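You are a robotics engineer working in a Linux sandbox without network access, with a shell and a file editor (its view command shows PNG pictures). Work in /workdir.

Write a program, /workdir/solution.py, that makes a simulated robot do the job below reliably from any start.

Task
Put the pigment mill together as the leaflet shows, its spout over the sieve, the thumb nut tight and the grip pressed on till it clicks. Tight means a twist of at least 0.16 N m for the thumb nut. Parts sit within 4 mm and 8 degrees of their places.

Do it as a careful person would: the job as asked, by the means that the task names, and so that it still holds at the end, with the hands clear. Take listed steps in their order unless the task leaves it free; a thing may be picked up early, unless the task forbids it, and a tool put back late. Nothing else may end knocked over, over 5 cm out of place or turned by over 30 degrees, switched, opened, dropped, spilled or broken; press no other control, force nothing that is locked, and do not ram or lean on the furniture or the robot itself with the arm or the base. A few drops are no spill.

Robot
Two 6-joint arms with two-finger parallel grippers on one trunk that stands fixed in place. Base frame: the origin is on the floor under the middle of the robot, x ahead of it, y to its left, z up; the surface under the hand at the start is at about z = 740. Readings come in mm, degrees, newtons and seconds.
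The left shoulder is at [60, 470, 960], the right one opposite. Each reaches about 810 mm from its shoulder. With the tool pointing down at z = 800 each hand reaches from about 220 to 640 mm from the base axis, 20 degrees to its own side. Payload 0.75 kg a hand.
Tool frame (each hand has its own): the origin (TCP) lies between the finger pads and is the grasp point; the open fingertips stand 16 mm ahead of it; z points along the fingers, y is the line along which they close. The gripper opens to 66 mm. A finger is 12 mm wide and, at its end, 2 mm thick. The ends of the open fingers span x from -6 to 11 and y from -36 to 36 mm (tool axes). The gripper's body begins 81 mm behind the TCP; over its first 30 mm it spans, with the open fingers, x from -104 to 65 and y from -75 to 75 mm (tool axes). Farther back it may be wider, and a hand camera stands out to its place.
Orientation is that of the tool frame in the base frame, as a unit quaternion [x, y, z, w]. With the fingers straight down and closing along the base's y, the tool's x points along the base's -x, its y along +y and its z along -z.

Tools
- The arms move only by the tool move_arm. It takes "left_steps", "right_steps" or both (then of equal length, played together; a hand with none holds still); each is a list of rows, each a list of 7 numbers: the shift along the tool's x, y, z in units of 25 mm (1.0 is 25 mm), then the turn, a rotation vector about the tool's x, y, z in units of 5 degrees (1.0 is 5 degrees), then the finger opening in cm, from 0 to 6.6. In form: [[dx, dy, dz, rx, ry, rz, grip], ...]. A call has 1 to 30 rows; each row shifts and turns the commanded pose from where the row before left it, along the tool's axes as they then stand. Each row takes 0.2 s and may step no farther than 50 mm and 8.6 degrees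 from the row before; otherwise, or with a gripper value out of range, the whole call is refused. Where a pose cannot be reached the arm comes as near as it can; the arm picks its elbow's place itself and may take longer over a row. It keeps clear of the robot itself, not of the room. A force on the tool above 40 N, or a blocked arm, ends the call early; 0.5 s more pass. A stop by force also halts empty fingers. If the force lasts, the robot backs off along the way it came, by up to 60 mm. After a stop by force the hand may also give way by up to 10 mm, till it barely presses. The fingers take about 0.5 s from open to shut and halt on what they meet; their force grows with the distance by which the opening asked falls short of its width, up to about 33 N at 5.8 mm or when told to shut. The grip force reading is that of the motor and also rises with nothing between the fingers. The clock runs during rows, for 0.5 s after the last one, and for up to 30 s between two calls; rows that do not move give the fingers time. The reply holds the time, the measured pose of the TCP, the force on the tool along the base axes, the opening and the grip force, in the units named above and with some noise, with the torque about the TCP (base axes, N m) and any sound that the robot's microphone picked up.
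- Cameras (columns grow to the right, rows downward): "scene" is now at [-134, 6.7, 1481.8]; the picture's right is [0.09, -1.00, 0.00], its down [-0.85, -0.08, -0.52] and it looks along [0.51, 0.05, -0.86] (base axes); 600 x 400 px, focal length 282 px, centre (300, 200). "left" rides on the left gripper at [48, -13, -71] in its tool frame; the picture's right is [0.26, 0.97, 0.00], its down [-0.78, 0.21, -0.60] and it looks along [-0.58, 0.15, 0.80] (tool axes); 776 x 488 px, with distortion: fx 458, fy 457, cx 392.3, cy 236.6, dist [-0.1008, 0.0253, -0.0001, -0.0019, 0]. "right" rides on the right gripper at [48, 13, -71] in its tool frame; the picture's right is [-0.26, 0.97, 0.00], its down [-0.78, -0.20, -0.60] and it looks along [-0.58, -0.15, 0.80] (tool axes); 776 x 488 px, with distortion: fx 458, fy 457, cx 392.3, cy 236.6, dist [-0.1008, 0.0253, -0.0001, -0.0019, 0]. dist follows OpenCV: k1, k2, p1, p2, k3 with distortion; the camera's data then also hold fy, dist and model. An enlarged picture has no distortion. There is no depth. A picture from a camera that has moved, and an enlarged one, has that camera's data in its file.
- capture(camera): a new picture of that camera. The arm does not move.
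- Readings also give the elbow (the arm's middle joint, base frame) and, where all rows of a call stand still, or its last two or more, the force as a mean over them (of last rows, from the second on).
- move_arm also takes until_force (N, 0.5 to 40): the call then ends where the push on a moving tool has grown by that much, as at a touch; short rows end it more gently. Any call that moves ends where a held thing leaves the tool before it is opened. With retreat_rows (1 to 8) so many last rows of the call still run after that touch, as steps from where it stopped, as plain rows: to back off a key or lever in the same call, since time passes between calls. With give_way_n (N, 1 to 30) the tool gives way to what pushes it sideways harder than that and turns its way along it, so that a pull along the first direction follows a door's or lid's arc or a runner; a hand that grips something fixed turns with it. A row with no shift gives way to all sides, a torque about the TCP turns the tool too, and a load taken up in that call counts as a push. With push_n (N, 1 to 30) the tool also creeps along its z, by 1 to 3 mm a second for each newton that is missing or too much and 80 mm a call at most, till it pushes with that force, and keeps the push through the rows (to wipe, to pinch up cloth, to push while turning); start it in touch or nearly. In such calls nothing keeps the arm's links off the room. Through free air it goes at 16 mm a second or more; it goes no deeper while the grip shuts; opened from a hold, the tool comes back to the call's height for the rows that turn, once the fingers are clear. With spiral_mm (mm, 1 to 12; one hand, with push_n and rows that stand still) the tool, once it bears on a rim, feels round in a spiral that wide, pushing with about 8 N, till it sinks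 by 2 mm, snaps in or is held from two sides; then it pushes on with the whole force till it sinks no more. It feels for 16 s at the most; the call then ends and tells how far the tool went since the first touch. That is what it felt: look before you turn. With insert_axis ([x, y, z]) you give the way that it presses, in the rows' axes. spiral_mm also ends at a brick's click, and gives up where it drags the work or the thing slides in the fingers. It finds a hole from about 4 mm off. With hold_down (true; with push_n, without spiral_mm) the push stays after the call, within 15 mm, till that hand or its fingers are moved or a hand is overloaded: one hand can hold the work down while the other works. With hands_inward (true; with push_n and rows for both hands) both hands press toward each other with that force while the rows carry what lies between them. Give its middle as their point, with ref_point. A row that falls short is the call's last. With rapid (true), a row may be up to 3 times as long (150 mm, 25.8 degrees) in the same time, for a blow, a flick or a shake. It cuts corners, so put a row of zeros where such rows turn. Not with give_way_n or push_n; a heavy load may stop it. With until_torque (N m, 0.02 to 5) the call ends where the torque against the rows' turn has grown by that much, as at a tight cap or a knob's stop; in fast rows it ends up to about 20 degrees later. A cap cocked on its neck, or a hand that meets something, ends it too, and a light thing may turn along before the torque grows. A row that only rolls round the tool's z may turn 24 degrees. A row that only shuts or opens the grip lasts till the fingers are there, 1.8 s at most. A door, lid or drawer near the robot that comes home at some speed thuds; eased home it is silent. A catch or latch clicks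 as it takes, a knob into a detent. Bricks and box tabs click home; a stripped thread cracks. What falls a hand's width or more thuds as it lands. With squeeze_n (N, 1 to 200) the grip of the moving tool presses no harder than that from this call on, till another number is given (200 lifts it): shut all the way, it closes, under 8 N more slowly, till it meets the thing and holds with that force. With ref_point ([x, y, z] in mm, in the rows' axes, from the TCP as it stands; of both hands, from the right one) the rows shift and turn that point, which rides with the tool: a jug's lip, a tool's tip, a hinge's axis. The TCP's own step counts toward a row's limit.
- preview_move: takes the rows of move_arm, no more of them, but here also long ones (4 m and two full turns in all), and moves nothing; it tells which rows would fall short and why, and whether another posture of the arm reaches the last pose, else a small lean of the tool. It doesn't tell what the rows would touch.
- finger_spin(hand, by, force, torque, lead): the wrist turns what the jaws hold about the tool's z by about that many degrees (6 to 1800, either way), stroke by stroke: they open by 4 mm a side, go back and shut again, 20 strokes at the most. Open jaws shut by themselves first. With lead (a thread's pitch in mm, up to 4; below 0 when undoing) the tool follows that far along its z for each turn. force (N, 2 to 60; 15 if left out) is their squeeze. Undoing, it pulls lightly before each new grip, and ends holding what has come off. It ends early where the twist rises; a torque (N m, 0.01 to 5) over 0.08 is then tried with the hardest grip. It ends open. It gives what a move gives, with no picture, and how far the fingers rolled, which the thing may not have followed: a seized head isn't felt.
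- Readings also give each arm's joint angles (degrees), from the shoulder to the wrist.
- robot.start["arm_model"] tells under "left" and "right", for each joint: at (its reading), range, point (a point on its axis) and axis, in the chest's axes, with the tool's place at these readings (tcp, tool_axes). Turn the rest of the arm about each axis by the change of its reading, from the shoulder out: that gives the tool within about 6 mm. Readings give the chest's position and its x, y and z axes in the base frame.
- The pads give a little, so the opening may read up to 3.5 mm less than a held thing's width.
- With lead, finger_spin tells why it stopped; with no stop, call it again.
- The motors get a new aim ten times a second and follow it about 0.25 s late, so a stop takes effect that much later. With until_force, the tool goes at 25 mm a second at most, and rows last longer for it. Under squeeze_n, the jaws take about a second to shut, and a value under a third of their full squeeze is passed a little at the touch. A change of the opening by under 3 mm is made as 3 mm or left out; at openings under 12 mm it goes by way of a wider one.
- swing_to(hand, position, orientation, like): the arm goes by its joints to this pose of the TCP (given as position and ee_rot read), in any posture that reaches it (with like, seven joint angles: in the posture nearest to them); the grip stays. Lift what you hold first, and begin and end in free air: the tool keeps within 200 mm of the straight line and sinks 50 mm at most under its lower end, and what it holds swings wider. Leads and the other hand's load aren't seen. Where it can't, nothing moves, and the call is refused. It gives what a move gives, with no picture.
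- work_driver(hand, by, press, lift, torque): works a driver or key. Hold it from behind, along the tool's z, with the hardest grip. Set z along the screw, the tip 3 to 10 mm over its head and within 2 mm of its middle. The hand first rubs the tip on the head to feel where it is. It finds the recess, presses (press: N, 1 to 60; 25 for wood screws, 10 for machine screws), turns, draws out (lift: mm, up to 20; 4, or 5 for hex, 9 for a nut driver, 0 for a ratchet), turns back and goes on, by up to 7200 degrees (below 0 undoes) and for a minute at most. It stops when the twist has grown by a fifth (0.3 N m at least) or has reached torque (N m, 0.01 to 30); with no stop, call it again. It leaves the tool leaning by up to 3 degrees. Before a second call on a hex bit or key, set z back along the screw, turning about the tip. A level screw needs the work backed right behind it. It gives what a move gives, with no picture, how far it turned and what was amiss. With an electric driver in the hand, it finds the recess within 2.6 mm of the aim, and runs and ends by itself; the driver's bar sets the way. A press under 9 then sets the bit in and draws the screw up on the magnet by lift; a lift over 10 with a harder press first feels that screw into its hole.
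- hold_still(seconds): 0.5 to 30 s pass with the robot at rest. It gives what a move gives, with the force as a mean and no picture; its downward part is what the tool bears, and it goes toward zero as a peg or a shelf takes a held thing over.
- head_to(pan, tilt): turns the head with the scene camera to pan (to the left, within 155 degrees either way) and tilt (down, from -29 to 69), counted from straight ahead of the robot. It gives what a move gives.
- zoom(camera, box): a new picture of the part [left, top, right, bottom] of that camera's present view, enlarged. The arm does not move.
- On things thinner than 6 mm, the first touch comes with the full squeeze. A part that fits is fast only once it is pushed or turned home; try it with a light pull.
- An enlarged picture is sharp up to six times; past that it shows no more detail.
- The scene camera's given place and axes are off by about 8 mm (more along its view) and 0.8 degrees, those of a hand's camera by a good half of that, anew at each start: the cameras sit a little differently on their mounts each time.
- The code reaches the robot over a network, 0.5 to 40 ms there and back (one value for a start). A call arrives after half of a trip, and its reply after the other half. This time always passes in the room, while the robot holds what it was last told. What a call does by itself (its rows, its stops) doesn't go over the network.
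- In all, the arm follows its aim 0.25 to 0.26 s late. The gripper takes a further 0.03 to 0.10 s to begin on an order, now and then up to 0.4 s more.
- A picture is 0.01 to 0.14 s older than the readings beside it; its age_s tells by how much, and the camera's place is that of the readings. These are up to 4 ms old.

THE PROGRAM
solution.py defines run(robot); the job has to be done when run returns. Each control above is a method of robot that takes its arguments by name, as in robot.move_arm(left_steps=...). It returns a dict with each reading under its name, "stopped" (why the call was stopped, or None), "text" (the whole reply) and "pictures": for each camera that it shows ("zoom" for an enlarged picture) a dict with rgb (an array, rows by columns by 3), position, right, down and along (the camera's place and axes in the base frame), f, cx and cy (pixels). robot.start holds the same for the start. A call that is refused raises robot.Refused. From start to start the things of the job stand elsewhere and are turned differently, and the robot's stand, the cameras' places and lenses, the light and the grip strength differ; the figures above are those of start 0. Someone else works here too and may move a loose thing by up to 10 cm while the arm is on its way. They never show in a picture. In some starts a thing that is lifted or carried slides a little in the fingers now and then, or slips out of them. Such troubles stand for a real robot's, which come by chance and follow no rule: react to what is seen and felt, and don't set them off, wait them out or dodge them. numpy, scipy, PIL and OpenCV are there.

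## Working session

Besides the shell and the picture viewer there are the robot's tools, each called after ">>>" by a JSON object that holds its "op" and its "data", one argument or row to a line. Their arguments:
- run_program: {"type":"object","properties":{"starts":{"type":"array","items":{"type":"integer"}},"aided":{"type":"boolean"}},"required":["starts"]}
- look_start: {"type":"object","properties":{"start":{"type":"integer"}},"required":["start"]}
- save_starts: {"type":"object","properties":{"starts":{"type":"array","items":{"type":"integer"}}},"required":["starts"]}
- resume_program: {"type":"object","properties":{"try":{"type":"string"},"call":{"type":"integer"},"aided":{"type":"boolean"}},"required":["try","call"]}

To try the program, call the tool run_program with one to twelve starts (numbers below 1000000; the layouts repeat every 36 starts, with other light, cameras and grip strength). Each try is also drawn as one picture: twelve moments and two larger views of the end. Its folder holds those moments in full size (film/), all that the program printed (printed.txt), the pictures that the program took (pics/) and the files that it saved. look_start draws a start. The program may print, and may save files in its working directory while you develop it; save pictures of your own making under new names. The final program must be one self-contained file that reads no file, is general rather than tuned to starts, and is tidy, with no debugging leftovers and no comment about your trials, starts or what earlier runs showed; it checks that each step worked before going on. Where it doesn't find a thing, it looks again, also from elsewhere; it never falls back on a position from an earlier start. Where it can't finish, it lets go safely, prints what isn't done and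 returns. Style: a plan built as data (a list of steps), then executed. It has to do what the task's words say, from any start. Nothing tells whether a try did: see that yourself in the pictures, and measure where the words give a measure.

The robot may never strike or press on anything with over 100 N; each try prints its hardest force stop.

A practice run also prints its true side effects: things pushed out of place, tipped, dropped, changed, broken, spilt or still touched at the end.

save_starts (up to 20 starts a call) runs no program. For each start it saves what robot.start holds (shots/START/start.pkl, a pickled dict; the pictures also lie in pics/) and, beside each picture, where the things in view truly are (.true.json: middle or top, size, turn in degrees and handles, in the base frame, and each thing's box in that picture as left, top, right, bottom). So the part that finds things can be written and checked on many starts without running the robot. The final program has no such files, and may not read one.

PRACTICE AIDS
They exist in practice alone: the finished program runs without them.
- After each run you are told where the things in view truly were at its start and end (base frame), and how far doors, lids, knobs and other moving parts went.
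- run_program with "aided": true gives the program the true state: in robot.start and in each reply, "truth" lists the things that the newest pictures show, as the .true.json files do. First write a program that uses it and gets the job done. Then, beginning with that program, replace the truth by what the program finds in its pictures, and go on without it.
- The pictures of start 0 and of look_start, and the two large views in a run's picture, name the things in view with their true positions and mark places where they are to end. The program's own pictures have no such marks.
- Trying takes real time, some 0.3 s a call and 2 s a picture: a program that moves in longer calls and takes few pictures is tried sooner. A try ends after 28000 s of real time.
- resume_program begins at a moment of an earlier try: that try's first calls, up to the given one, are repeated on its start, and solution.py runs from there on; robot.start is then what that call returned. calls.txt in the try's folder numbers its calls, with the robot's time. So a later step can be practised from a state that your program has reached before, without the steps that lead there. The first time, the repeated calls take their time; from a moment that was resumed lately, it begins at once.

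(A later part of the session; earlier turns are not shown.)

```bash
cd /workdir && wc -l src/*.py && cat src/g_job.py
```

```text
   256 src/a_geometry.py
   239 src/b_vision.py
   242 src/c_shapes.py
   291 src/d_arm.py
   401 src/e_plan.py
   269 src/f_find.py
   645 src/g_job.py
  2343 total
# ----------------------------------------------------------------------------
# The work
# ----------------------------------------------------------------------------

FIRST_STROKE = 40.0
TWIST = 0.27
SLIDES = (0, 6, 12, 18, -6, 24)
GRIP_PUSHES = (6, 9, 12, 15)
TURNING = ("runner stone", "crank")


class Fitter:
    def __init__(self, robot):
        self.link = Link(robot)
        self.bench = Bench(self.link)
        self.lookout = Lookout(self.bench)
        self.arms, self.parts = self.link.arms, self.bench.parts
        self.handy, self.clicks_before = None, 0

    # Getting ready

    def survey(self):
        for arm in self.arms:
            arm.take_stock()
            self.bench.park(arm)
        self.lookout.find_stand()
        self.lookout.find_parts()

    def find_camera(self, arm):
        """Finds where the hand's camera sits from the fingers' outlines."""
        pairs = []
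        for opening in (WIDE_OPEN, 40, 16):
            arm.grip(opening, rest=3)
            view = arm.look()
            fingers = [Frame(finger.T, arm.tool, finger.shape) for finger in arm.fingers]
            if not pairs:
                outlines = [outline(view, finger, fingers)[1:] for finger in fingers]
                _, offset = best_shifts(slide(view, *map(np.concatenate, zip(*outlines)), 60, 4), 4, 1)[0]
                middle = view.pixels(arm.tool.T[:3, 3])
                arm.camera.T[:3, 3] += (view.ray(middle) - view.ray(middle + offset)) @ arm.tool.T[:3, :3] * 90
            pairs += [(view, finger) for finger in fingers]
        fit(pairs, {arm.camera: (4, 0.3)}, reaches=(30, 20, 12, 8))
        scores = fit(pairs, {arm.camera: (2, 0.2)}, reaches=(4, 2, 2))
        log(arm.name, 'camera', arm.camera.T[:3, 3], np.array(scores)[:, 0])  #DEV
        arm.grip(WIDE_OPEN)
        return np.median([score for score, _ in scores]) > 0.6

    def sight_stand(self, arm):
        """Calibrates an arm by one more picture of the stand."""
        bench, view, things = self.bench, arm.look(), self.bench.solids()
        bodies, expected, results = [bench.stand, bench.brackets], arm.tool.T, []
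        for _, middle, offset in matches(view, bench.stand, things, 40 if len(arm.sightings) > 1 else 110, count=3):
            arm.tool.T = expected
            swing_camera(view, arm.tool, middle, offset)
            fit([(view, body) for body in bodies], {arm.tool: (10, 3)}, things, (16, 12, 8, 6))
            scores = fit([(view, body) for body in bodies], {arm.tool: (5, 1.5)}, things, (4, 3, 2))
            results.append((np.average([s for s, _ in scores], weights=[n + 1 for _, n in scores]), arm.tool.T))
        score, arm.tool.T = max(results, key=lambda result: result[0], default=(0, expected))
        dev_draw('calib', view, bodies, things, (score, gap(expected, arm.tool.T)))  #DEV
        if score > 0.45:
            arm.calibrate(arm.tool.T, apply(bench.stand.world, (25, 0, 50)))
        arm.tool.T = arm.tool_at(arm.q)

    def calibrate(self, side):
        arm = self.arms[side == "right"]
        bench, target = self.bench, apply(self.bench.stand.world, (25, 0, 50))
        postures, _ = bench.viewpoints(arm, target, (240, 300, 370), (-30, -15, 0, 15, 30), 40, bench.other(arm).bodies())
        postures = postures[np.abs(postures[:, 5]) < 100]
        visited, camera_found = [], False
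        while len(arm.sightings) < 6:
            if len(visited) >= min(12, len(postures)):
                raise Trouble(f"the {arm.name} hand does not see the stand")
            if visited:
                novelty = norm((postures[:, None] - visited) * (3, 2, 1.5, 1, 1, 0.5), axis=2).min(1)
            else:
                novelty = -norm(postures[:, 3:] - (0, 70, 0), axis=1)
            visited.append(postures[novelty.argmax()])
            bench.travel(arm, visited[-1], margin=35.0)
            camera_found = camera_found or self.find_camera(arm)
            if camera_found:
                self.sight_stand(arm)
        bench.park(arm)

    def set_ready(self):
        """Moves each part that lies badly to a free place on the board."""
        for part in self.parts.values():
            if part.moves_left and part.found and self.bench.badly_placed(part):
                part.moves_left -= 1
                self.locate(part)
                self.set_aside(part)
                part.moves_left = 0

    # Taking a part

    def locate(self, part):
        """Looks over the loose parts with the head, and for this one with the hands if the head does not see it."""
        bench = self.bench
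        bench.park_both()
        self.lookout.find_parts(part)
        places = apply(bench.board.world, at_height(list(itertools.product((-270, -50, 160, 370), (-190, 110))), 0))
        for place in sorted(places, key=lambda place: norm(place - part.centre)):
            if part.found:
                return
            options = [(strain(q) + 6 * sight[2], arm, q) for arm in self.arms
                       for q, sight in zip(*bench.viewpoints(arm, place, (300, 360), range(-30, 31, 15), 30))]
            if options:
                _, arm, q = min(options, key=lambda option: option[0])
                bench.park(bench.other(arm))
                arm.opening = WIDE_OPEN
                bench.travel(arm, q, margin=30.0)
                Search(bench, arm.look()).find(part, wanted=True, least=0.62)
        if not part.found:
            raise Trouble(f"the {part.name} is nowhere to be seen")

    def spot(self, arm, part, reach):
        """Looks for a loose part within reach mm of where it is thought to lie."""
        view, things = arm.look(), self.bench.solids()
        expected, centre = part.T, part.centre
        pixel, results = view.pixels(centre), [(0.0, expected)]

        def best_with(starts, reaches):
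            for part.T in starts:
                fit([(view, part)], {part: (4, 4, 4 if part.on_mill else 1.5, 4, 4, 4)}, things, reaches)
                results.append((fit([(view, part)], {part: (2, 2, 1, 2, 2, 2)}, things, (4, 3, 2))[0][0], part.T))
            return max(results, key=lambda result: result[0])

        found = matches(view, part, things, reach * view.f[0] / norm(centre - view.frame.world[:3, 3]), count=3)
        score, T = best_with([pose(level_point(view, pixel + offset, centre[2]) - centre) @ expected for *_, offset in found], (16, 10, 6))
        if score < 0.5:
            score, T = best_with([Search(self.bench, view).match_near(part, centre, reach)[1]], (6,))
        if 0.35 < score < 0.7:
            starts = [pose(step) @ pose(T[:3, 3], expected[:3, :3]) for step in 4 * np.vstack([np.eye(3), -np.eye(3)])]
            score, T = best_with(starts, (12, 8, 6))
        part.T = T
        dev_draw('spot ' + part.name, view, [part], things, (score, gap(expected, part.T)))  #DEV
        log('  ', dev_truth(self, part))  #DEV
        if score < 0.48:
            part.T, part.found = expected, False
            part.missed_at.append(centre)
            raise Trouble(f"the {part.name} is not where it was")

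    def see_in_hand(self, arm, view=None):
        """Finds how the held part sits between the fingers, where it may have slid."""
        part, view, things = arm.held, view or arm.look(), self.bench.solids()
        expected, results, R = part.T, [(0.0, part.T)], arm.tool.T[:3, :3]
        for slid in SLIDES:
            if max(score for score, _ in results) > 0.62:
                break
            part.T = start = pose(-slid * R[2] * (1, 0, 1)) @ expected
            pixel, distance = view.pixels(part.centre), norm(part.centre - view.frame.world[:3, 3])
            for offset in [(0, 0)] + [offset for *_, offset in matches(view, part, things, 50, count=2)]:
                part.T = pose((view.ray(pixel + offset) - view.ray(pixel)) @ R * distance) @ start
                fit([(view, part)], {part: (3, 1, 3, 4, 7, 4)}, things, (20, 14, 9, 6))
                results.append((fit([(view, part)], {part: (1.5, 2.5)}, things, (4, 3, 2))[0][0], part.T))
        score, T = max(results, key=lambda result: result[0])
        part.T = T if score > 0.35 else expected
        dev_draw('hand ' + part.name, view, [part], things, (score, gap(expected, T)))  #DEV
        return score

    def pick(self, part, move):
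        arm, tool, grasp, *_ = move
        log(' grasp', arm.name, 'z', tool[:3, 2], '->', (move.target @ grasp)[:3, 2], 'q', arm.joints_for(tool), arm.joints_for(move.target @ grasp), 'skew', norm(gap(tool, part.world @ grasp)[3:]).round())  #DEV
        bench, planned, approach = self.bench, part.world, inv(part.world) @ tool
        bench.park(bench.other(arm))
        arm.opening = part.opening
        bench.reach(arm, tool @ shift(z=-BACK_OFF))
        self.spot(arm, part, 25)
        moved = gap(planned @ pose(part.hold), part.world @ pose(part.hold))
        if norm(moved[:3]) > 12 or norm(moved[3:]) > 20:
            raise Trouble(f"the {part.name} lies otherwise than planned for")
        arm.line(part.world @ approach @ shift(z=-22), step=12)
        self.spot(arm, part, 8)
        arm.settle(part.world @ approach, within=1.2, tries=2, step=6)
        arm.grip(0, rest=3)
        log('width', arm.width)  #DEV
        if not max(part.width - 5, 0.5) < arm.width < part.width + 4:
            raise Trouble(f"the fingers missed the {part.name}")
        part.taken_from = None if part.on_mill else part.world
        arm.held, part.parent, part.T = part, arm.tool, inv(grasp)
        self.lift(arm)
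        if self.see_in_hand(arm) < 0.35:
            raise Trouble(f"the {part.name} is not seen in the hand")
        if norm(apply(part.T, grasp[:3, 3])) > 8:
            raise Trouble(f"the {part.name} has slid in the fingers")

    def lift(self, arm):
        """Lifts the held part clear. One that sticks on the mill is let go."""
        part, start, rise = arm.held, arm.tool.T, self.bench.rise(arm.held)
        if not self.bench.over_seat(part):
            return arm.line(lifted(start, rise), step=7, rest=2)
        for height in np.linspace(0, rise, int(rise / 20) + 2)[1:]:
            arm.line(lifted(start, height), step=4, rest=2, learn=False)
            if arm.tool.T[2, 3] < start[2, 3] + height - 11:
                arm.take_stock()
                self.release(arm)
                raise Trouble(f"the {part.name} sticks on the mill")

    def release(self, arm):
        part = arm.held
        self.bench.set_loose(part)
        arm.held, part.on_mill = None, self.bench.over_seat(part)
        arm.grip(part.opening, rest=2)

    def withdraw(self, arm):
        arm.line(backed_off(arm, arm.tool.T), step=10, rest=2)

    # Putting a part in its place

    def watch(self, arm, target, tools):
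        """Brings the other hand to where its camera sees the target from the side."""
        watcher = self.bench.other(arm)
        working = [body for tool in tools for body in arm.bodies(arm.joints_for(tool))]
        postures, sights = self.bench.viewpoints(watcher, target, (210, 260, 330, 420), (20, 30, 40, 50), 30, working)
        if not len(postures):
            raise Trouble("no place to watch from")
        eyes = (watcher.tool_at(postures) @ watcher.camera.T)[:, :3, 3]
        own = unit(np.cross(target - (tools[0] @ arm.camera.T)[:3, 3], UP))
        marks = target + np.vstack([at_height(polygon(14, 6), z) for z in (-12, 6)])
        screens = arm.bodies(arm.joints_for(tools[0])) + [self.bench.stand]
        hidden = np.array([1 - visible_from(eye, marks, screens).mean() for eye in eyes])
        costs = strain(postures) + 4 * hidden + 3 * (1 - np.abs(sights @ own)) + norm(eyes - target, axis=1) / 150
        log('watch', costs.min().round(2), 'hidden', hidden[costs.argmin()].round(2), 'sight', sights[costs.argmin()], 'dist', norm(eyes - target, axis=1)[costs.argmin()].round())  #DEV
        watcher.opening = WIDE_OPEN
        self.bench.travel(watcher, postures[costs.argmin()], margin=25.0)

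    def measure(self, arm, part, rough=False):
        """Takes a picture with each camera to find where the part is. Returns how well it matches."""
        target = part.world[:3, 3] - 20 * UP
        views = [arm.look(), self.bench.other(arm).close_up(target, 85), self.lookout.close_up(target)]
        dev_case(self, arm, part, views, rough)  #DEV
        start = [(frame, frame.T) for frame in (*(hand.tool for hand in self.arms), part, self.bench.stand)]
        scores = self.fit_all(arm, part, views, rough)
        if scores[0] < 0.45 and not rough:
            for frame, T in start:
                frame.T = T
            scores = self.fit_all(arm, part, views, rough=True)
        return max(scores)

    def fit_all(self, arm, part, views, rough):
        """Fits the part, the mill and both hands to the pictures of the working hand, the watching hand and the head.

        Returns how well the part matches in the first two."""
        bench, watcher = self.bench, self.bench.other(arm)
        seated = [other for other in self.parts.values() if other.seated and other is not part]
        for other in seated:
            bench.set_seated(other)
        things, mill = bench.solids(), [bench.stand] + seated
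        pairs = [(view, body) for body in [part] + mill for view in views]
        before = [frame.T for frame in (arm.tool, watcher.tool, part, bench.stand)]  #DEV
        if rough:
            if arm.held is part:
                self.see_in_hand(arm, views[0])
            fit([(views[1], body) for body in mill], {watcher.tool: (3, 0.5)}, things, (22, 15, 10, 6), spacing=9)
            frames, results = (arm.tool, watcher.tool, part), []
            start = [frame.T for frame in frames]
            for step in [np.zeros(3), *scan(pairs, arm.tool, things, (8, 8, 4), 2)]:
                arm.tool.T, watcher.tool.T, part.T = pose(step) @ start[0], start[1], start[2]
                scores = fit(pairs, {arm.tool: (2, 0.4), watcher.tool: (1, 0.2), part: (0.7, 1.0)}, things, (12, 7, 4), spacing=9)
                results.append((sum(score * count for score, count in scores) - 0.1 * norm(gap(start[0], arm.tool.T)[:3]) ** 2,
                                [frame.T for frame in frames]))
                DEV.setdefault('starts', []).append((step, results[-1][0], gap(start[0], arm.tool.T)))  #DEV
            arm.tool.T, watcher.tool.T, part.T = max(results, key=lambda result: result[0])[1]
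        spreads = {other: (other.play[0],) * 2 + (0.25, 0.3, 0.3, other.play[1]) for other in seated}
        spreads.update({arm.tool: (1.0, 0.2), watcher.tool: (1.5, 0.3), part: (1.0, 1.5), bench.stand: (0.3, 0.3, 0.01, 0.01, 0.01, 0.1)})
        scores = fit(pairs, spreads, things, (8, 5, 3, 2))
        for view in views: dev_draw('measure ' + part.name, view, [part] + mill, things, (np.array(scores)[:6, 0], *[gap(T, f.T) for T, f in zip(before, (arm.tool, watcher.tool, part, bench.stand))]) if view is views[0] else '')  #DEV
< truncated lines 275-324 >
        part = arm.held
        self.bench.reach(arm, lifted(target, LIFT) @ inv(part.T))
        self.see_in_hand(arm)
        arm.settle(lifted(part.nearest(target), 7) @ inv(part.T), within=1.5, tries=2)
        arm.line(lifted(part.nearest(target), -3) @ inv(part.T), step=3, rest=0, learn=False)
        self.release(arm)
        part.T = part.nearest(pose((*part.T[:2, 3], target[2, 3]), target[:3, :3]))
        self.withdraw(arm)

    def hover(self, arm, seat, turn):
        """Brings the held part over its seat, and the other hand to where it can watch."""
        part = arm.held
        tools = [lifted(seat, rise) @ inv(part.T) for rise in (part.entry, part.clear + 25, 0)]
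        self.bench.reach(arm, lifted(seat, part.clear + 18) @ inv(part.T))
        last = seat @ rz(turn) @ inv(part.T)
        self.watch(arm, lifted(seat, part.entry)[:3, 3], tools + [last, last @ shift(z=-BACK_OFF)])
        if part.clear > part.entry:
            self.align(arm, part.clear + 10, 2.5)
            arm.line(lifted(part.nearest(self.bench.seat(part)), part.entry + 7) @ inv(part.T), step=7)

    def thread_on(self, arm, floor=0.0):
        """Lowers the held part onto its seat, or to this height above it."""
        part = arm.held
        for radius in (1.5, 2, 2.5, 2.5):
            self.align(arm, part.entry + 5, 1.2)
            height = self.lower(arm, floor, radius)
            self.measure(arm, part, rough=True)
            log('height', height, self.bench.offset(part))  #DEV
            if self.bench.offset(part)[0] < 3:
                return
            arm.line(lifted(arm.tool.T, part.entry + 5 - height), step=4, rest=2, learn=False)
        raise Trouble(f"the {part.name} does not go on")

    def square_up(self, arm):
        """Turns the held part about the spindle till it is square with the stand."""
        part = arm.held
        for _ in range(3):
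            yaw = twist(inv(part.world) @ part.nearest(self.bench.stand.world @ part.seat))
            log('square', yaw)  #DEV
            if abs(yaw) < 0.8:
                return
            arm.line(part.world @ rz(yaw) @ inv(part.T), step=2, learn=False)
            self.measure(arm, part)

    def set_aside(self, part):
        """Puts a part in a free place on the board, if a hand can take it. Returns whether one could."""
        move = self.bench.next_move(part, aside=True)
        if move is not None:
            self.pick(part, move)
            self.put_down(move.arm, move.target)
        return move is not None

    def make_room(self, part):
        """Helps with a part that no hand can take: moves another out of its way, or pushes it into the open."""
        bench = self.bench
        if not any(self.set_aside(other) for other in bench.hindrances(part)):
            arm, tool, push = bench.best_shove(part)
            log('shove', arm.name, tool[:3, 3], tool[:3, 2], push)  #DEV
            bench.park(bench.other(arm))
            arm.opening = 0
            bench.reach(arm, lifted(tool, LIFT))
            arm.settle(tool, within=1.5, tries=2, step=6)
            arm.line(pose(push) @ tool, step=5, learn=False)
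            arm.line(lifted(pose(push - 4 * unit(push)) @ tool, LIFT), step=7, rest=2)
            part.T = pose(push - 9 * unit(push)) @ part.T
        self.locate(part)

    def bring(self, part, turn=0.0):
        """Takes a part, by way of the board if need be, and holds it over its seat. Returns the arm that holds it."""
        for _ in range(6):
            move = self.bench.next_move(part, turn)
            if move is None:
                self.make_room(part)
                continue
            self.pick(part, move)
            if move.last:
                self.hover(move.arm, move.target, turn)
                return move.arm
            self.put_down(move.arm, move.target)
        raise Trouble(f"the {part.name} could not be brought into a good grip")

    def leave(self, arm):
        """Lets go of the held part and checks that it sits in its place."""
        part = arm.held
        self.release(arm)
        self.withdraw(arm)
        part.T = lifted(part.T, max(-self.bench.height(part), 0))
        part.found = self.measure(arm, part, rough=True) > 0.35
        log('SEATED', part.name, gap(part.nearest(self.bench.stand.world @ part.seat), part.world), dev_truth(self, part))  #DEV
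        if not self.sits(part):
            raise Trouble(f"the {part.name} does not sit in its place")
        self.bench.set_seated(part)

    def sits(self, part):
        distance, angle = self.bench.offset(part)
        return part.found and distance < 3 and angle < 4.5

    def place(self, name):
        part = self.parts[name]
        self.locate(part)
        if self.sits(part):
            return self.bench.set_seated(part)
        arm = self.bring(part)
        self.thread_on(arm)
        if part.name in TURNING:
            self.square_up(arm)
        self.leave(arm)

    # The thumb nut

    def arc(self, part, tool, angle, step):
        """The tool poses, at most step degrees apart, of a turn about the part's seat."""
        seat = self.bench.seat(part)
        return np.array([seat @ rz(a) @ inv(seat) @ tool for a in np.linspace(0, angle, int(abs(angle) / step) + 2)])

    def start_thread(self, part):
        """Sets the nut on the spindle's tip and gives it a first turn."""
        arm = self.bring(part, turn=-FIRST_STROKE)
        for attempt in range(5):
            self.align(arm, part.entry + 5, 1.0)
            pressed = lifted(part.nearest(self.bench.seat(part)), THREAD_START - 3.5)
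            arm.line(pressed @ inv(part.T), step=4, rest=0, learn=False)
            self.stir(arm, pressed, 1.5 + 0.3 * attempt, 0)
            self.measure(arm, part, rough=True)
            miss = gap(part.nearest(lifted(self.bench.seat(part), THREAD_START)), part.world)
            log('thread', miss, dev_truth(self, part))  #DEV
            if norm(miss[:2]) < 1.6 and miss[2] < 0.8 and norm(miss[3:]) < 4:
                break
            arm.line(lifted(arm.tool.T, 7), step=4, rest=2, learn=False)
        else:
            raise Trouble(f"the {part.name} does not find the thread")
        tools = self.arc(part, lifted(part.world, -2) @ inv(part.T), -FIRST_STROKE, 5)
        arm.follow(arm.joints_for(tools[1:]), learn=False)
        self.release(arm)
        self.withdraw(arm)
        part.found = self.measure(arm, part, rough=True) > 0.35
        if not self.on_thread(part):
            raise Trouble(f"the {part.name} has not caught the thread")
        self.handy = arm

    def on_thread(self, part):
        return part.found and self.bench.over_seat(part) and self.bench.height(part) < THREAD_START + 1.2 and lean(part.world) < 5

    def screw_on(self, name):
        part = self.parts[name]
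        if not self.on_thread(part):
            self.locate(part)
        if not self.on_thread(part):
            self.start_thread(part)
        self.screw_tight(part)

    def screw_tight(self, part):
        """Turns the nut down stroke by stroke till the twist stops the hand twice in a row."""
        bench = self.bench
        arm, grasp, angle = bench.best_stroke(part, self.handy)
        log('strokes', arm.name, angle, grasp[:3, 2])  #DEV
        height, stops, idle, unseen = bench.height(part), 0, 0, np.inf

        def first_pose():
            return lifted(bench.seat(part), height) @ grasp

        bench.park(bench.other(arm))
        arm.opening = part.opening
        bench.reach(arm, backed_off(arm, first_pose()))
        self.watch(arm, part.centre, [*self.arc(part, first_pose(), -angle, 20), arm.tool.T])
        part.found = self.measure(arm, part, rough=True) > 0.35
        if not self.on_thread(part):
            raise Trouble(f"the {part.name} is not seen on the spindle")
        arm.line(first_pose(), step=6)
        for _ in range(int(1.5 * THREAD_START / PITCH * 360 / angle) + 6):
            travel = PITCH * angle / 360
            if unseen > 400 or height < travel + 0.6:
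                part.T = part.nearest(lifted(bench.seat(part), height))
                part.found = self.measure(arm, part) > 0.35
                if not part.found:
                    raise Trouble(f"the {part.name} is not seen on the spindle")
                height, unseen = bench.height(part), 0
                log('nut at', height, dev_truth(self, part))  #DEV
                idle += height < 0.45
                if height < 0.8 and (stops >= 2 or idle > 2 + 150 / angle):
                    self.withdraw(arm)
                    return bench.set_seated(part)
                if stops >= 4:
                    raise Trouble(f"the {part.name} binds before it is down")
                arm.settle(first_pose(), within=1.5, tries=1)
            tools = self.arc(part, first_pose(), -angle, 3 if height < travel + 0.4 else 7.9)
            arm.grip(0)
            if abs(arm.width - part.width) > 3.5:
                raise Trouble(f"the fingers missed the {part.name}")
            stopped = arm.follow(arm.joints_for(tools[1:]), learn=False, until_torque=TWIST)["stopped"]
            log(' stroke', DEV['last'][arm.name + '_ft_torque'], gap(tools[-1], arm.tool.T))  #DEV
            arm.grip(part.opening)
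            turned = min(np.linspace(0, angle, len(tools))[np.argmin([norm(gap(T, arm.tool.T)[3:]) for T in tools])], angle)
            if stopped:
                arm.take_stock()
            stops, unseen = (stops + 1, np.inf) if stopped else (0, unseen + angle)
            height = max(height - PITCH * turned / 360, 0)
            arm.follow(arm.joints_for(self.arc(part, first_pose(), -turned, 7.9)[-2::-1]))
        raise Trouble(f"the {part.name} does not get tight")

    # The grip

    def clicked(self):
        return self.link.clicks > self.clicks_before

    def press(self, arm, forces):
        """Presses straight down, harder and harder, till the click is heard or the fingers slide."""
        start, q = arm.tool.T, arm.q
        for arm.push in forces:
            arm.follow([q], rest=2, learn=False)
            log('push', arm.push, DEV['last'][arm.name + '_force'], gap(start, arm.tool.T), self.clicked())  #DEV
            if self.clicked() or norm(gap(start, arm.tool.T)[:3]) > 4.5:
                break
        for arm.push in np.linspace(arm.push, 0, 4)[1:]:
            arm.follow([q], learn=False)

    def press_top(self, part):
        """Presses on the part's top with shut fingers, which bear more than their grip does."""
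        bench = self.bench
        arm, touch = bench.best_press(part)
        bench.park(bench.other(arm))
        arm.opening = 0
        bench.reach(arm, lifted(part.world, LIFT) @ touch)
        self.watch(arm, part.centre, [lifted(part.world, rise) @ touch for rise in (0, LIFT)])
        part.found = self.measure(arm, part, rough=True) > 0.35
        if not self.sits(part):
            raise Trouble(f"the {part.name} is not on its pin")
        arm.settle(lifted(part.world, 5) @ touch, within=1.0, step=5)
        arm.line(lifted(part.world, -2) @ touch, step=3, learn=False)
        self.press(arm, range(8, 37, 4))
        arm.line(lifted(part.world, LIFT) @ touch, step=6, rest=2)

    def press_on(self, name):
        part = self.parts[name]
        if not part.seated:
            self.locate(part)
        if not self.sits(part):
            self.bench.set_loose(part)
            arm = self.bring(part)
            self.clicks_before = self.link.clicks
            self.thread_on(arm, floor=1.5)
            self.press(arm, GRIP_PUSHES)
            self.leave(arm)
        if not self.clicked():
            self.press_top(part)
        if not self.clicked():
            raise Trouble(f"the {part.name} has not clicked")

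    # Ending a step, well or badly

    def stand_clear(self):
        self.bench.park_both()

    def free_hands(self):
        """Takes both hands away from the work; a part that is still held is put down on the board."""
        bench = self.bench
        for arm in sorted(self.arms, key=lambda arm: arm.held is not None):
            arm.take_stock()
            part = arm.held
            if part is not None and arm.width > 0.2 * part.width:
                self.see_in_hand(arm)
                self.lift(arm)
                self.put_down(arm, bench.resting_place(arm))
            else:
                if part is not None:
                    self.release(arm)
                    part.found = False
                elif arm.opening == 0:
                    arm.grip(min(arm.width + 20, WIDE_OPEN), rest=2)
                if clearance(*arm.feelers(arm.q, arm.width), bench.obstacles(), cap=15.0)[0] < 15:
                    self.withdraw(arm)
            bench.park(arm)


def attempt(action, *arguments):
    """Runs an action; returns what went wrong, if anything."""
    try:
        action(*arguments)
    except (Trouble, ArithmeticError, LookupError, ValueError, RuntimeError, cv2.error) as trouble:
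        log('TROUBLE', action.__name__, arguments, trouble, '' if isinstance(trouble, Trouble) else traceback.format_exc())  #DEV
        return str(trouble) or type(trouble).__name__
    return None


PLAN = [
    ("find the stand and the parts", Fitter.survey),
    ("calibrate the left arm", Fitter.calibrate, "left"),
    ("calibrate the right arm", Fitter.calibrate, "right"),
    ("move parts that lie badly", Fitter.set_ready),
    ("put the cup into the ring", Fitter.place, "cup"),
    ("put the sieve on the cup", Fitter.place, "sieve"),
    ("put the pan on the post, its spout over the sieve", Fitter.place, "pan"),
    ("put the bed stone on the post", Fitter.place, "bed stone"),
    ("put the runner stone on the bed stone", Fitter.place, "runner stone"),
    ("put the crank on the runner stone", Fitter.place, "crank"),
    ("put the collar on the crank", Fitter.place, "collar"),
    ("screw the thumb nut tight", Fitter.screw_on, "thumb nut"),
    ("press the grip on till it clicks", Fitter.press_on, "grip"),
    ("take the hands away", Fitter.stand_clear),
]
TRIES = 9


def carry_out(fitter, words, action, *arguments):
    """Does one step of the plan, freeing the hands and beginning anew when it goes wrong. Returns whether it is done."""
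    for _ in range(TRIES):
        trouble = attempt(action, fitter, *arguments)
        if trouble is None:
            return True
        print(f"Could not {words}: {trouble}.")
        if all(attempt(fitter.free_hands) for _ in range(3)):
            break
        checkpoint(fitter, f'trouble{DEV["calls"]}')  #DEV
    return False


def execute(fitter, plan):
    for number, step in enumerate(plan):
        if not carry_out(fitter, *step):
            print("Not done: " + "; ".join(words for words, *_ in plan[number:]) + ".")
            return
        checkpoint(fitter, f'{len(PLAN) - len(plan) + number + 1}')  #DEV
    print("The mill is put together.")


def run(robot):
    execute(Fitter(robot), PLAN)
```

```bash
cd /workdir && sed -n 272,327p src/g_job.py
```

```text
        """Brings the held part over its seat, at this height, by what both cameras see."""
        part = arm.held
        for attempt in range(4):
            believed = part.world
            if self.measure(arm, part, rough=attempt == 0) < 0.35:
                raise Trouble(f"the {part.name} is not seen in the hand")
            goal = part.nearest(lifted(self.bench.seat(part), height))
            miss, surprise = gap(part.world, goal), gap(believed, part.world)
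            log(' align', miss, 'surprise', surprise, dev_truth(self, part))  #DEV
            if norm(miss[:2]) < within and abs(miss[2]) < 3.5 and norm(miss[3:]) < 1.5:
                return
            arm.settle(goal @ inv(part.T), within, tries=2, step=5)
            if norm(surprise[:3]) < within / 2 and norm(miss[:3]) < 6:
                return

    def stir(self, arm, target, radius, turn):
        """Leads the held part round the target in a spiral, turning it to and fro, so that it finds its way in."""
        t = np.linspace(0, 1, 20)
        size = np.minimum(np.minimum(0.35 + t, 6 * (1 - t)), 1)
        tools = [target @ shift(*(s * radius * np.array([np.cos(a), np.sin(a)]))) @ rz(s * turn * np.sin(0.7 * a)) @ inv(arm.held.T)
                 for s, a in zip(size, 6 * np.pi * t)]
        arm.follow(arm.joints_for(np.array(tools)), learn=False)

    def lower(self, arm, floor, radius):
        """Lowers the held part till it is floor mm above its seat, gently where the fit gets tight, stirring it if it stalls.

        Returns the height that it got to."""
        part, stalls = arm.held, 0
        target = part.nearest(self.bench.seat(part))

        def height():
            return part.world[2, 3] - target[2, 3]

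        while height() > floor + 1.2 and stalls < 3:
            start = height()
            aim = max(floor - 2.5, min(part.entry, start) - 4.5 - stalls if start > part.entry - 5 else start - 20)
            arm.line(lifted(target, aim) @ inv(part.T), step=4, rest=0, learn=False)
            log('  lower', round(aim, 1), gap(lifted(target, aim), part.world))  #DEV
            if height() > max(aim + 3, floor + 1.2):
                self.stir(arm, lifted(target, aim), radius * (1 + 0.5 * stalls), 2 + stalls if part.symmetry else 0)
                log('  stirred', gap(lifted(target, aim), part.world))  #DEV
            stalls = stalls + 1 if height() > start - 1.5 else 0
        return height()

    def put_down(self, arm, target):
        part = arm.held
        self.bench.reach(arm, lifted(target, LIFT) @ inv(part.T))
        self.see_in_hand(arm)
        arm.settle(lifted(part.nearest(target), 7) @ inv(part.T), within=1.5, tries=2)
        arm.line(lifted(part.nearest(target), -3) @ inv(part.T), step=3, rest=0, learn=False)
        self.release(arm)
        part.T = part.nearest(pose((*part.T[:2, 3], target[2, 3]), target[:3, :3]))
        self.withdraw(arm)

    def hover(self, arm, seat, turn):
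        """Brings the held part over its seat, and the other hand to where it can watch."""
```

```bash
cd /workdir && cat src/e_plan.py
```

```text
# ----------------------------------------------------------------------------
# Planning: grasps, places to look from and ways that touch nothing
# ----------------------------------------------------------------------------

BACK_OFF = 55.0
LIFT = 35.0
DETOUR = 4.0
BETWEEN_HANDS = (350.0, 0.0)
SKEWS = (0, -7, 7)
Move = namedtuple("Move", "arm tool grasp target last")


def clearance(points, radii, things, cap=30.0):
    """For each set of points with radii, the least room between them and the things."""
    least = np.full(len(points), cap)
    low, high = (points - radii[:, None]).min(1) - cap, (points + radii[:, None]).max(1) + cap
    for thing in things:
        corners = apply(thing.world, thing.shape.corners)
        first, last = corners.min(0), corners.max(0)
        sets = np.flatnonzero(((low < last) & (high > first)).all(1))
        outside = np.maximum(first - points[sets], points[sets] - last).max(2) - radii
        rows, columns = np.nonzero(outside < least[sets, None])
        if len(rows):
            room = thing.shape.clearance(apply(inv(thing.world), points[sets[rows], columns])) - radii[columns]
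            np.minimum.at(least, sets[rows], room)
    return least


def backed_off(arm, tool):
    """The tool's pose drawn back along the fingers, less far where the arm would have to stretch."""
    tools = np.array([tool @ shift(z=-back) for back in np.linspace(BACK_OFF, 0, 12)])
    elbows = arm.joints_for(tools)[:, 2]
    return tools[np.argmax(elbows >= min(LOWEST[2] + 4, elbows.max()))]


class Station:
    """A pose in which a part can be taken or left, with what each grasp costs there.

    A part that is taken with skewed fingers rights itself between them."""

    def __init__(self, arms, part, T, things, rises=(LIFT,), turn=0.0, skews=(0,)):
        self.part, self.T, self.things, self.rises = part, T, things, rises
        floor = min(apply(T, part.shape.corners)[:, 2].min(), TABLE_HEIGHT + BOARD_THICKNESS) - BOARD_THICKNESS * (len(skews) > 1)
        self.costs, self.by_kind, self.checked = {}, {}, set()
        pads = shift(z=part.pad)
        self.tools = np.vstack([T @ part.grasps @ pads @ rx(skew) @ inv(pads) for skew in skews])
        self.kinds = np.tile(part.kinds, len(skews))
        handicaps = np.concatenate([part.grasp_costs + 0.3 * abs(skew) for skew in skews]) + 3 * np.abs(self.tools[:, 2, 1])
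        tilts = np.degrees(np.arccos(np.clip(-self.tools[:, 2, 2], -1, 1)))
        for arm in arms:
            lowest = (self.tools[:, 2, :3] @ arm.tool.shape.corners.T).min(1) + self.tools[:, 2, 3]
            usable = np.flatnonzero((lowest > floor + 7) & (tilts < 100))
            usable = usable[np.isfinite(strain(arm.joints_for(self.tools[usable])))]
            tools = self.tools[usable]
            ends = [tools, tools @ shift(z=-BACK_OFF), lifted(tools, rises[-1])] + [T @ rz(turn) @ inv(T) @ tools] * bool(turn)
            q = np.array([arm.joints_for(tools) for tools in ends])
            costs = np.full(len(self.tools), np.inf)
            costs[usable] = strain(q).max(0) + np.where(np.ptp(q, axis=0).max(1) > 40 + 2 * abs(turn), np.inf, 0)
            self.set_costs(arm, costs + handicaps + 0.6 * (tilts / 45) ** 2)

    def set_costs(self, arm, costs):
        self.costs[arm], self.by_kind[arm] = costs, np.full(self.kinds.max() + 1, np.inf)
        np.minimum.at(self.by_kind[arm], self.kinds, costs)

    def check(self, arm):
        """Adds the cost of coming near other things."""
        self.checked.add(arm)
        here = Frame(self.T, shape=self.part.shape)
        sweeps = [(shift(z=-back), 0, self.part.opening, self.things + [here]) for back in (0, 15, 35, BACK_OFF)]
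        sweeps += [(np.eye(4), rise, self.part.width, self.things) for rise in self.rises]
        costs, room = self.costs[arm], np.full(len(self.tools), np.inf)
        for back, rise, opening, things in sweeps:
            left = np.flatnonzero((costs < 12) & (room > 0))
            for some in np.array_split(left, len(left) // 200 + 1) if len(left) else ():
                q = arm.joints_for(lifted(self.tools[some] @ back, rise))
                room[some] = np.minimum(room[some], clearance(*arm.feelers(q, opening), things, cap=5.0))
        self.set_costs(arm, np.where((costs < 12) & (room > 0), costs + 2 * (1 - np.minimum(room, 5) / 5) ** 2, np.inf))

    def best(self, arm, kind):
        """The tool's pose for the best grasp of a kind, and that grasp in the part's frame."""
        i = np.where(self.kinds == kind, self.costs[arm], np.inf).argmin()
        return self.tools[i], self.part.grasps[i % len(self.part.grasps)]


def best_leg(start, end):
    """(cost, arm, kind of grasp) for taking a part from one station to another."""
    options = []
    for arm in start.costs:
        total = start.by_kind[arm] + end.by_kind[arm]
        options.append((total.min(), arm, total.argmin()))
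    return min(options, key=lambda option: option[0])


def best_route(routes):
    """The cheapest of these lists of stations, as (cost, stations, legs)."""
    while routes:
        legs = [[best_leg(a, b) for a, b in zip(route, route[1:])] for route in routes]
        costs = [sum(leg[0] for leg in own) + DETOUR * (len(own) - 1) for own in legs]
        i = int(np.argmin(costs))
        unchecked = [(station, leg[1]) for j, leg in enumerate(legs[i]) for station in routes[i][j:j + 2]
                     if leg[1] not in station.checked]
        if not unchecked or not np.isfinite(costs[i]):
            return costs[i], routes[i], legs[i]
        station, arm = unchecked[0]
        station.check(arm)
        routes = [route for route, cost in zip(routes, costs) if np.isfinite(cost)]
    return np.inf, [], []


class Bench:
    """What is known of the work place."""

    def __init__(self, link):
        self.link, self.arms, self.parts = link, link.arms, mill_parts()
        self.stand = Frame(np.eye(4), shape=stand_shape())
        self.board = Frame(np.eye(4), shape=board_shape())
        self.brackets = Frame(np.eye(4), self.board, bracket_shape())
        table = Shape().solid(box(150, 1100, -1200, 1200, 600, TABLE_HEIGHT))
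        self.deck = Frame(np.eye(4), shape=Shape().solid(box(-400, 200, -580, 580, 600, 835)))
        self.fixtures = [Frame(np.eye(4), shape=table), self.deck]
        self.random = np.random.default_rng(0)

    def other(self, arm):
        return self.arms[arm is self.arms[0]]

    def obstacles(self, *without):
        return self.fixtures + [part for part in self.parts.values() if part.found and part not in without]

    def clutter(self, part):
        """What stands on the table and on the board, besides the part."""
        return [thing for thing in self.obstacles(part)[1:] if thing is not self.board]

    def coming(self, part):
        """The parts that are still to go on the mill before this one, where they will be."""
        earlier = itertools.takewhile(lambda other: other is not part, self.parts.values())
        return [Frame(other.seat, self.stand, other.shape) for other in earlier if not other.seated]

    def solids(self):
        """All that can hide something from a camera."""
        parts = [part for part in self.parts.values() if part.found]
        return [self.stand, self.board, *parts, *self.arms[0].bodies(), *self.arms[1].bodies()]

    def seat(self, part):
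        """Where the part is to end, going by the part that locates it."""
        base = self.parts.get(part.base)
        if base is not None and base.seated:
            return base.world @ inv(base.seat) @ part.seat
        return self.stand.world @ part.seat

    def height(self, part):
        return (inv(self.seat(part)) @ part.world)[2, 3]

    def offset(self, part):
        """How far a part is off its seat: (mm, degrees)."""
        miss = gap(part.world, part.nearest(self.seat(part)))
        return norm(miss[:3]), norm(miss[3:])

    def over_seat(self, part):
        return norm((self.seat(part)[:3, 3] - part.centre)[:2]) < 20 and self.height(part) > -10

    def rise(self, part):
        """How far a part has to be lifted to be free."""
        return max(part.clear + 12 - self.height(part), 5) if self.over_seat(part) else LIFT

    def set_seated(self, part):
        """Takes the part to be on its seat, turned as it was last seen."""
        seat = self.stand.world @ part.seat
        yaw = wrap(twist(inv(seat) @ part.world), part.symmetry) if part.symmetry else 0
        part.T = inv(self.stand.world) @ self.seat(part) if part.name == "grip" else part.seat @ rz(yaw)
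        part.parent, part.seated = self.stand, True

    def set_loose(self, part):
        part.T, part.parent, part.seated = part.world, None, False

    def stages(self, part, lying, every, count=10):
        """Free poses on the board or the table before it, upright or lying, at every 30 degrees of this much turn."""
        posture = ry(90) @ pose(-part.middle) if lying else np.eye(4)
        posture = lifted(posture, -apply(posture, part.shape.corners)[:, 2].min())
        radius = max(part.girth, part.height / 2)
        low, high = BOARD.min(0) + radius + 15 - (0, 200 * (not lying)), BOARD.max(0) - radius - 15
        grid = np.stack(np.meshgrid(np.arange(low[0], high[0], 20), np.arange(low[1], high[1], 15)), -1).reshape(-1, 2)
        levels = ground(grid[:, None] + polygon(radius + 12, 8))
        spots = apply(self.board.world, np.c_[grid, levels[:, 0]])
        spots = spots[(np.ptp(levels, axis=1) == 0) & (spots[:, 0] > TABLE_FRONT + radius + 40)]
        things = self.clutter(part) + self.coming(part)
        room = clearance(spots[:, None] + 4 * UP, np.array([radius]), things, cap=30.0)
        chosen = []
        for i in np.argsort(norm(spots[:, :2] - BETWEEN_HANDS, axis=1) / 10 - room):
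            if room[i] > 12 and all(norm(spots[i] - other) > 75 for other in chosen):
                chosen.append(spots[i])
        poses = np.array([pose(spot) @ rz(yaw) @ posture for spot in chosen[:count] for yaw in range(0, max(every, 1), 30)]).reshape(-1, 4, 4)
        points = part.shape.skin @ np.swapaxes(poses[:, :3, :3], 1, 2) + poses[:, None, :3, 3]
        return poses[clearance(points, np.zeros(points.shape[1]), things, cap=12.0) > 10]

    def easiest(self, arm, tools, costs, opening, things, push=(0, 0, 0)):
        """The cost and index of the best of these tool poses that can be reached from above, and pushed on from."""
        ends = np.array([arm.joints_for(pose(step) @ tools) for step in ((0, 0, 0), LIFT * UP, push, push + LIFT * UP)])
        costs = costs + strain(ends).max(0) + np.where(np.ptp(ends, axis=0).max(1) > 40, np.inf, 0)
        fixed = [thing for thing in things if getattr(thing, "seated", True)]
        for i in np.argsort(costs)[:np.isfinite(costs).sum()]:
            if all(clearance(*arm.feelers(q, opening), near, cap=2.0).min() > 0 for q, near in ((ends[:2, i], things), (ends[2:, i], fixed))):
                return costs[i], i
        return np.inf, 0

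    def resting_place(self, arm):
        """Where an arm can put down what it holds."""
        part = arm.held
        upright, lying = (self.stages(part, lying, 360) for lying in (False, True))
        options = [(T, 1 if part.name == "grip" else 0) for T in upright]
        options += [(T @ rz(twist(inv(T) @ part.world) + roll), 0 if part.name == "grip" else 20) for T in lying for roll in (-45, 0, 45)]
        if part.taken_from is not None:
            options.append((part.taken_from, 2))
        places, costs = np.array([T for T, _ in options]).reshape(-1, 4, 4), np.array([cost for _, cost in options])
        costs = costs + norm(places[:, :3, 3] - part.centre, axis=1) / 100
        cost, i = self.easiest(arm, places @ inv(part.T), costs, part.opening, self.obstacles(part))
        if not np.isfinite(cost):
            raise Trouble(f"no place to put the {part.name} down")
        return places[i]

    def best_press(self, part):
        """The arm, and its pose in the part's frame, for pressing on the part's top with shut fingers."""
        turns = list(itertools.product(range(0, 360, 15), range(-50, 51, 10)))
        touches = np.array([shift(z=part.height) @ tool_turn(azimuth, tilt) @ shift(-2 - 5 * np.sign(tilt), 0, -16) for azimuth, tilt in turns])
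        costs = (np.array(turns)[:, 1] / 25) ** 2
        cost, i, arm = min(((*self.easiest(arm, part.world @ touches, costs, 0, self.obstacles(part)), arm) for arm in self.arms),
                           key=lambda option: option[0])
        if not np.isfinite(cost):
            raise Trouble(f"no hand can press on the {part.name}")
        return arm, touches[i]

    def next_move(self, part, turn=0.0, aside=False):
        """The first leg of the best way to bring a part to its seat and turn it there, directly or by way of the board.

        With aside, the way has to lead over the board. Returns None if no hand can take the part."""
        things = self.obstacles(part)
        later = things + self.coming(part)
        here = Station(self.arms, part, part.world, things, (self.rise(part),), skews=SKEWS)
        seats = [Station(self.arms, part, self.seat(part) @ rz(yaw), later, (part.clear / 2, part.clear + 10), turn)
                 for yaw in ((0, 10, 20) if turn else (0,))]
        direct = [] if aside else [[here, seat] for seat in seats]
        (cost, stations, legs), stages = best_route(direct), []
        for lying in [True] if part.name == "grip" or lean(part.world) > 140 else [False, True][:1 + (lean(part.world) > 40)]:
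            if cost > (DETOUR + 9 if stages else DETOUR + 1):
                stages += [Station(self.arms, part, T, later) for T in self.stages(part, lying, 360 if lying else part.symmetry)
                           if not aside or norm(apply(T, part.middle) - part.centre) > 60]
                cost, stations, legs = best_route(direct + [[here, stage, seat] for stage in stages for seat in seats])
        if not np.isfinite(cost):
            cost, stations, legs = best_route([[here, stage] for stage in stages if norm(gap(here.T, stage.T)) > 90])
        if not np.isfinite(cost):
            return None
        log('route', part.name, round(cost, 2), [(round(float(c), 2), a.name) for c, a, k in legs], [s.T[:3, 3].round().tolist() for s in stations])  #DEV
        _, arm, kind = legs[0]
        tool, grasp = here.best(arm, kind)
        return Move(arm, tool, grasp, stations[1].best(arm, kind)[0] @ inv(grasp), stations[1] in seats)

    def grasp_cost(self, part, T, things):
        """What the best grasp costs for a part that lies at this pose among these things."""
        station = Station(self.arms, part, T, things, skews=SKEWS)
        for arm in self.arms:
            station.check(arm)
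        return min(costs.min() for costs in station.costs.values())

    def badly_placed(self, part):
        """Whether a loose part may roll off the table, or will be hard to take once the mill has grown."""
        points = apply(inv(self.board.world) @ part.world, part.shape.corners)
        if lean(part.world) > 45 and ground(points).min() < 0:
            return True
        things = self.obstacles(part)
        return (norm((part.centre - self.stand.world[:3, 3])[:2]) < 220
                and self.grasp_cost(part, part.world, things + self.coming(part)) > self.grasp_cost(part, part.world, things) + 3)

    def hindrances(self, part):
        """The loose parts without which this one could be taken."""
        near = [other for other in self.parts.values() if other.found and not other.seated and 0 < norm(other.centre - part.centre) < 170]
        return [other for other in near if np.isfinite(self.grasp_cost(part, part.world, self.obstacles(part, other)))]

    def best_shove(self, part):
        """How shut fingers can push a part to where it can be taken: the arm, its first pose and the shift."""
        skin, things, options = apply(part.world, part.shape.skin), self.obstacles(part), []
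        turns = list(itertools.product(range(0, 360, 20), range(0, 61, 10), range(0, 360, 90)))
        hands = np.array([tool_turn(azimuth, tilt) @ rz(roll) @ shift(-2, 0, -16) for azimuth, tilt, roll in turns])
        for azimuth, length in itertools.product(range(0, 360, 30), (35, 80)):
            way = rz(azimuth)[:3, 0]
            track = skin + np.linspace(8, length, 6)[:, None, None] * way + 3 * UP
            end = pose(way * length) @ part.world
            if clearance(track, np.zeros(len(skin)), self.clutter(part) + [self.board]).min() < 0 or track[..., 0].min() < TABLE_FRONT + 30:
                continue
            back = part.centre + way * (((skin - part.centre) @ way).min() - 9)
            tools = pose((*back[:2], skin[:, 2].min() + 7)) @ hands
            for arm in self.arms:
                cost, i = self.easiest(arm, tools, np.zeros(len(tools)), 0, things + [part], way * (length + 9))
                if np.isfinite(cost):
                    options.append((cost + self.grasp_cost(part, end, things) + length / 50, arm, tools[i], way * (length + 9)))
        cost, *shove = min(options, key=lambda option: option[0], default=(np.inf,))
        if not np.isfinite(cost):
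            raise Trouble(f"no hand can get at the {part.name}")
        return shove

    def turnable(self, arm, part, tools):
        """Which of a row of tool poses, a few degrees apart round the part, the arm can pass through."""
        q = arm.joints_for(tools)
        good = (strain(q) < 1.3) & (np.abs(np.diff(q, axis=0, prepend=q[:1])).max(1) < 14)
        if good.any():
            good[good] = clearance(*arm.feelers(q[good], part.opening), self.obstacles(part), cap=3.0) > 2
        return good

    def best_stroke(self, part, handy):
        """The arm, the grasp to begin with and the angle of the longest clockwise stroke for a part on the spindle."""
        strokes, foot = [], lifted(self.seat(part), THREAD_START / 2)
        for arm, tilt in itertools.product(self.arms, np.arange(-45, 61, 3.75)):
            grasps = np.array([grasp_at(part.hold, azimuth, tilt, part.pad) for azimuth in range(720, 0, -5)])
            ends = np.flatnonzero(np.diff(np.r_[0, self.turnable(arm, part, foot @ grasps), 0])).reshape(-1, 2)
            strokes += [(arm, grasps[first], 5.0 * (last - 1 - first)) for first, last in ends]
        arm, grasp, angle = max(strokes, key=lambda s: s[2] * (1.15 if s[0] is handy else 1), default=(None, None, 0))
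        if angle < 25:
            raise Trouble(f"no hand can turn the {part.name}")
        return arm, grasp, min(angle, 210.0)

    def viewpoints(self, arm, target, distances, tilts, margin, extra=()):
        """Postures that show the target just beyond the fingers: joint angles and lines of sight."""
        eye, sight = arm.camera.T[:3, 3], unit((-0.44, -0.11 * arm.side, 0.89))
        tools = np.array([pose(target) @ tool_turn(azimuth, tilt) @ pose(-eye - sight * distance)
                          for azimuth in range(0, 360, 15) for tilt in tilts for distance in distances])
        q = arm.joints_for(tools)
        keep = strain(q) < 2
        if keep.any():
            keep[keep] = clearance(*arm.feelers(q[keep], WIDE_OPEN), self.obstacles() + list(extra), cap=margin + 1.0) > margin
        return q[keep], tools[keep, :3, :3] @ sight

    def way(self, arm, goal, margin):
        """Joint postures that lead the arm, with what it holds, to the goal; none if no way is found."""
        things = self.obstacles(arm.held) + self.other(arm).bodies()
        load = None if arm.held is None else apply(arm.held.T, arm.held.shape.corners)
        opening = max(arm.width, arm.opening)
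        ends = np.array([arm.q, goal])
        tips = arm.tool_at(ends)[:, :3, 3]

        def room(q):
            return clearance(*arm.feelers(q, opening, load), things, cap=margin + 1.0)

        slack = room(ends) - 1

        def free(q):
            away = norm(arm.tool_at(q)[:, None, :3, 3] - tips, axis=2)
            return room(q) >= np.minimum((slack + 0.15 * away).min(1), margin)

        def open_between(a, b):
            return free(np.linspace(a, b, int(np.abs(a - b) @ (9, 8, 7, 4, 4, 2) / 22) + 3)).all()

        if open_between(*ends):
            return [goal]
        raised = np.array([arm.joints_for(lifted(arm.tool_at(q), rise)) for q in ends for rise in (30, 70, 130, 200)])
        blends = ends[0] + self.random.uniform(-0.1, 1.1, (70, 1)) * (ends[1] - ends[0])
        scatter = self.random.normal((0, -10, -5, 0, 0, 0), (12, 10, 12, 12, 14, 15), (70, 6))
        beside = ends.repeat(12, 0) + self.random.normal(0, 4, (24, 6))
        nodes = np.clip(np.vstack([raised, blends + scatter, beside, PARKED]), LOWEST, HIGHEST)
        nodes = np.vstack([ends, nodes[free(nodes)]])
        places = arm.tool_at(nodes)[:, :3, 3]
        lengths = norm(places[:, None] - places, axis=2) + 1.5 * norm(nodes[:, None] - nodes, axis=2) + 60
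        known = set()
        for _ in range(250):
            before = dijkstra(lengths, indices=1, return_predecessors=True)[1]
            if before[0] < 0:
                break
            chain = [0]
            while chain[-1] != 1:
                chain.append(before[chain[-1]])
            for a, b in zip(chain, chain[1:]):
                if (a, b) not in known and not open_between(nodes[a], nodes[b]):
                    lengths[a, b] = lengths[b, a] = 0
                    break
                known.add((a, b))
            else:
                return list(nodes[chain[1:]])
        return []

    def travel(self, arm, goal, margin=18.0):
        arm.trim = np.eye(4)
        if not within_reach(goal):
            raise Trouble(f"the {arm.name} arm cannot reach that")
        if np.abs(goal - arm.q).max() > 1.5:
            corners = self.way(arm, goal, margin) or self.way(arm, goal, 0.6 * margin) or self.way(arm, goal, 4.0)
            if not corners:
                raise Trouble(f"no free way for the {arm.name} arm")
            arm.run(corners, pace=1.0 if arm.held is None else 0.7)

    def reach(self, arm, tool):
        arm.trim = np.eye(4)
        self.travel(arm, arm.joints_for(tool))

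    def park(self, arm):
        if np.abs(arm.q - PARKED).max() > 3:
            self.travel(arm, PARKED, margin=30.0)
            arm.take_stock()

    def park_both(self):
        """Parks the arms, first the one that is farther from the mill."""
        for arm in sorted(self.arms, key=lambda arm: -norm((arm.tool.T - self.stand.world)[:2, 3])):
            self.park(arm)
```

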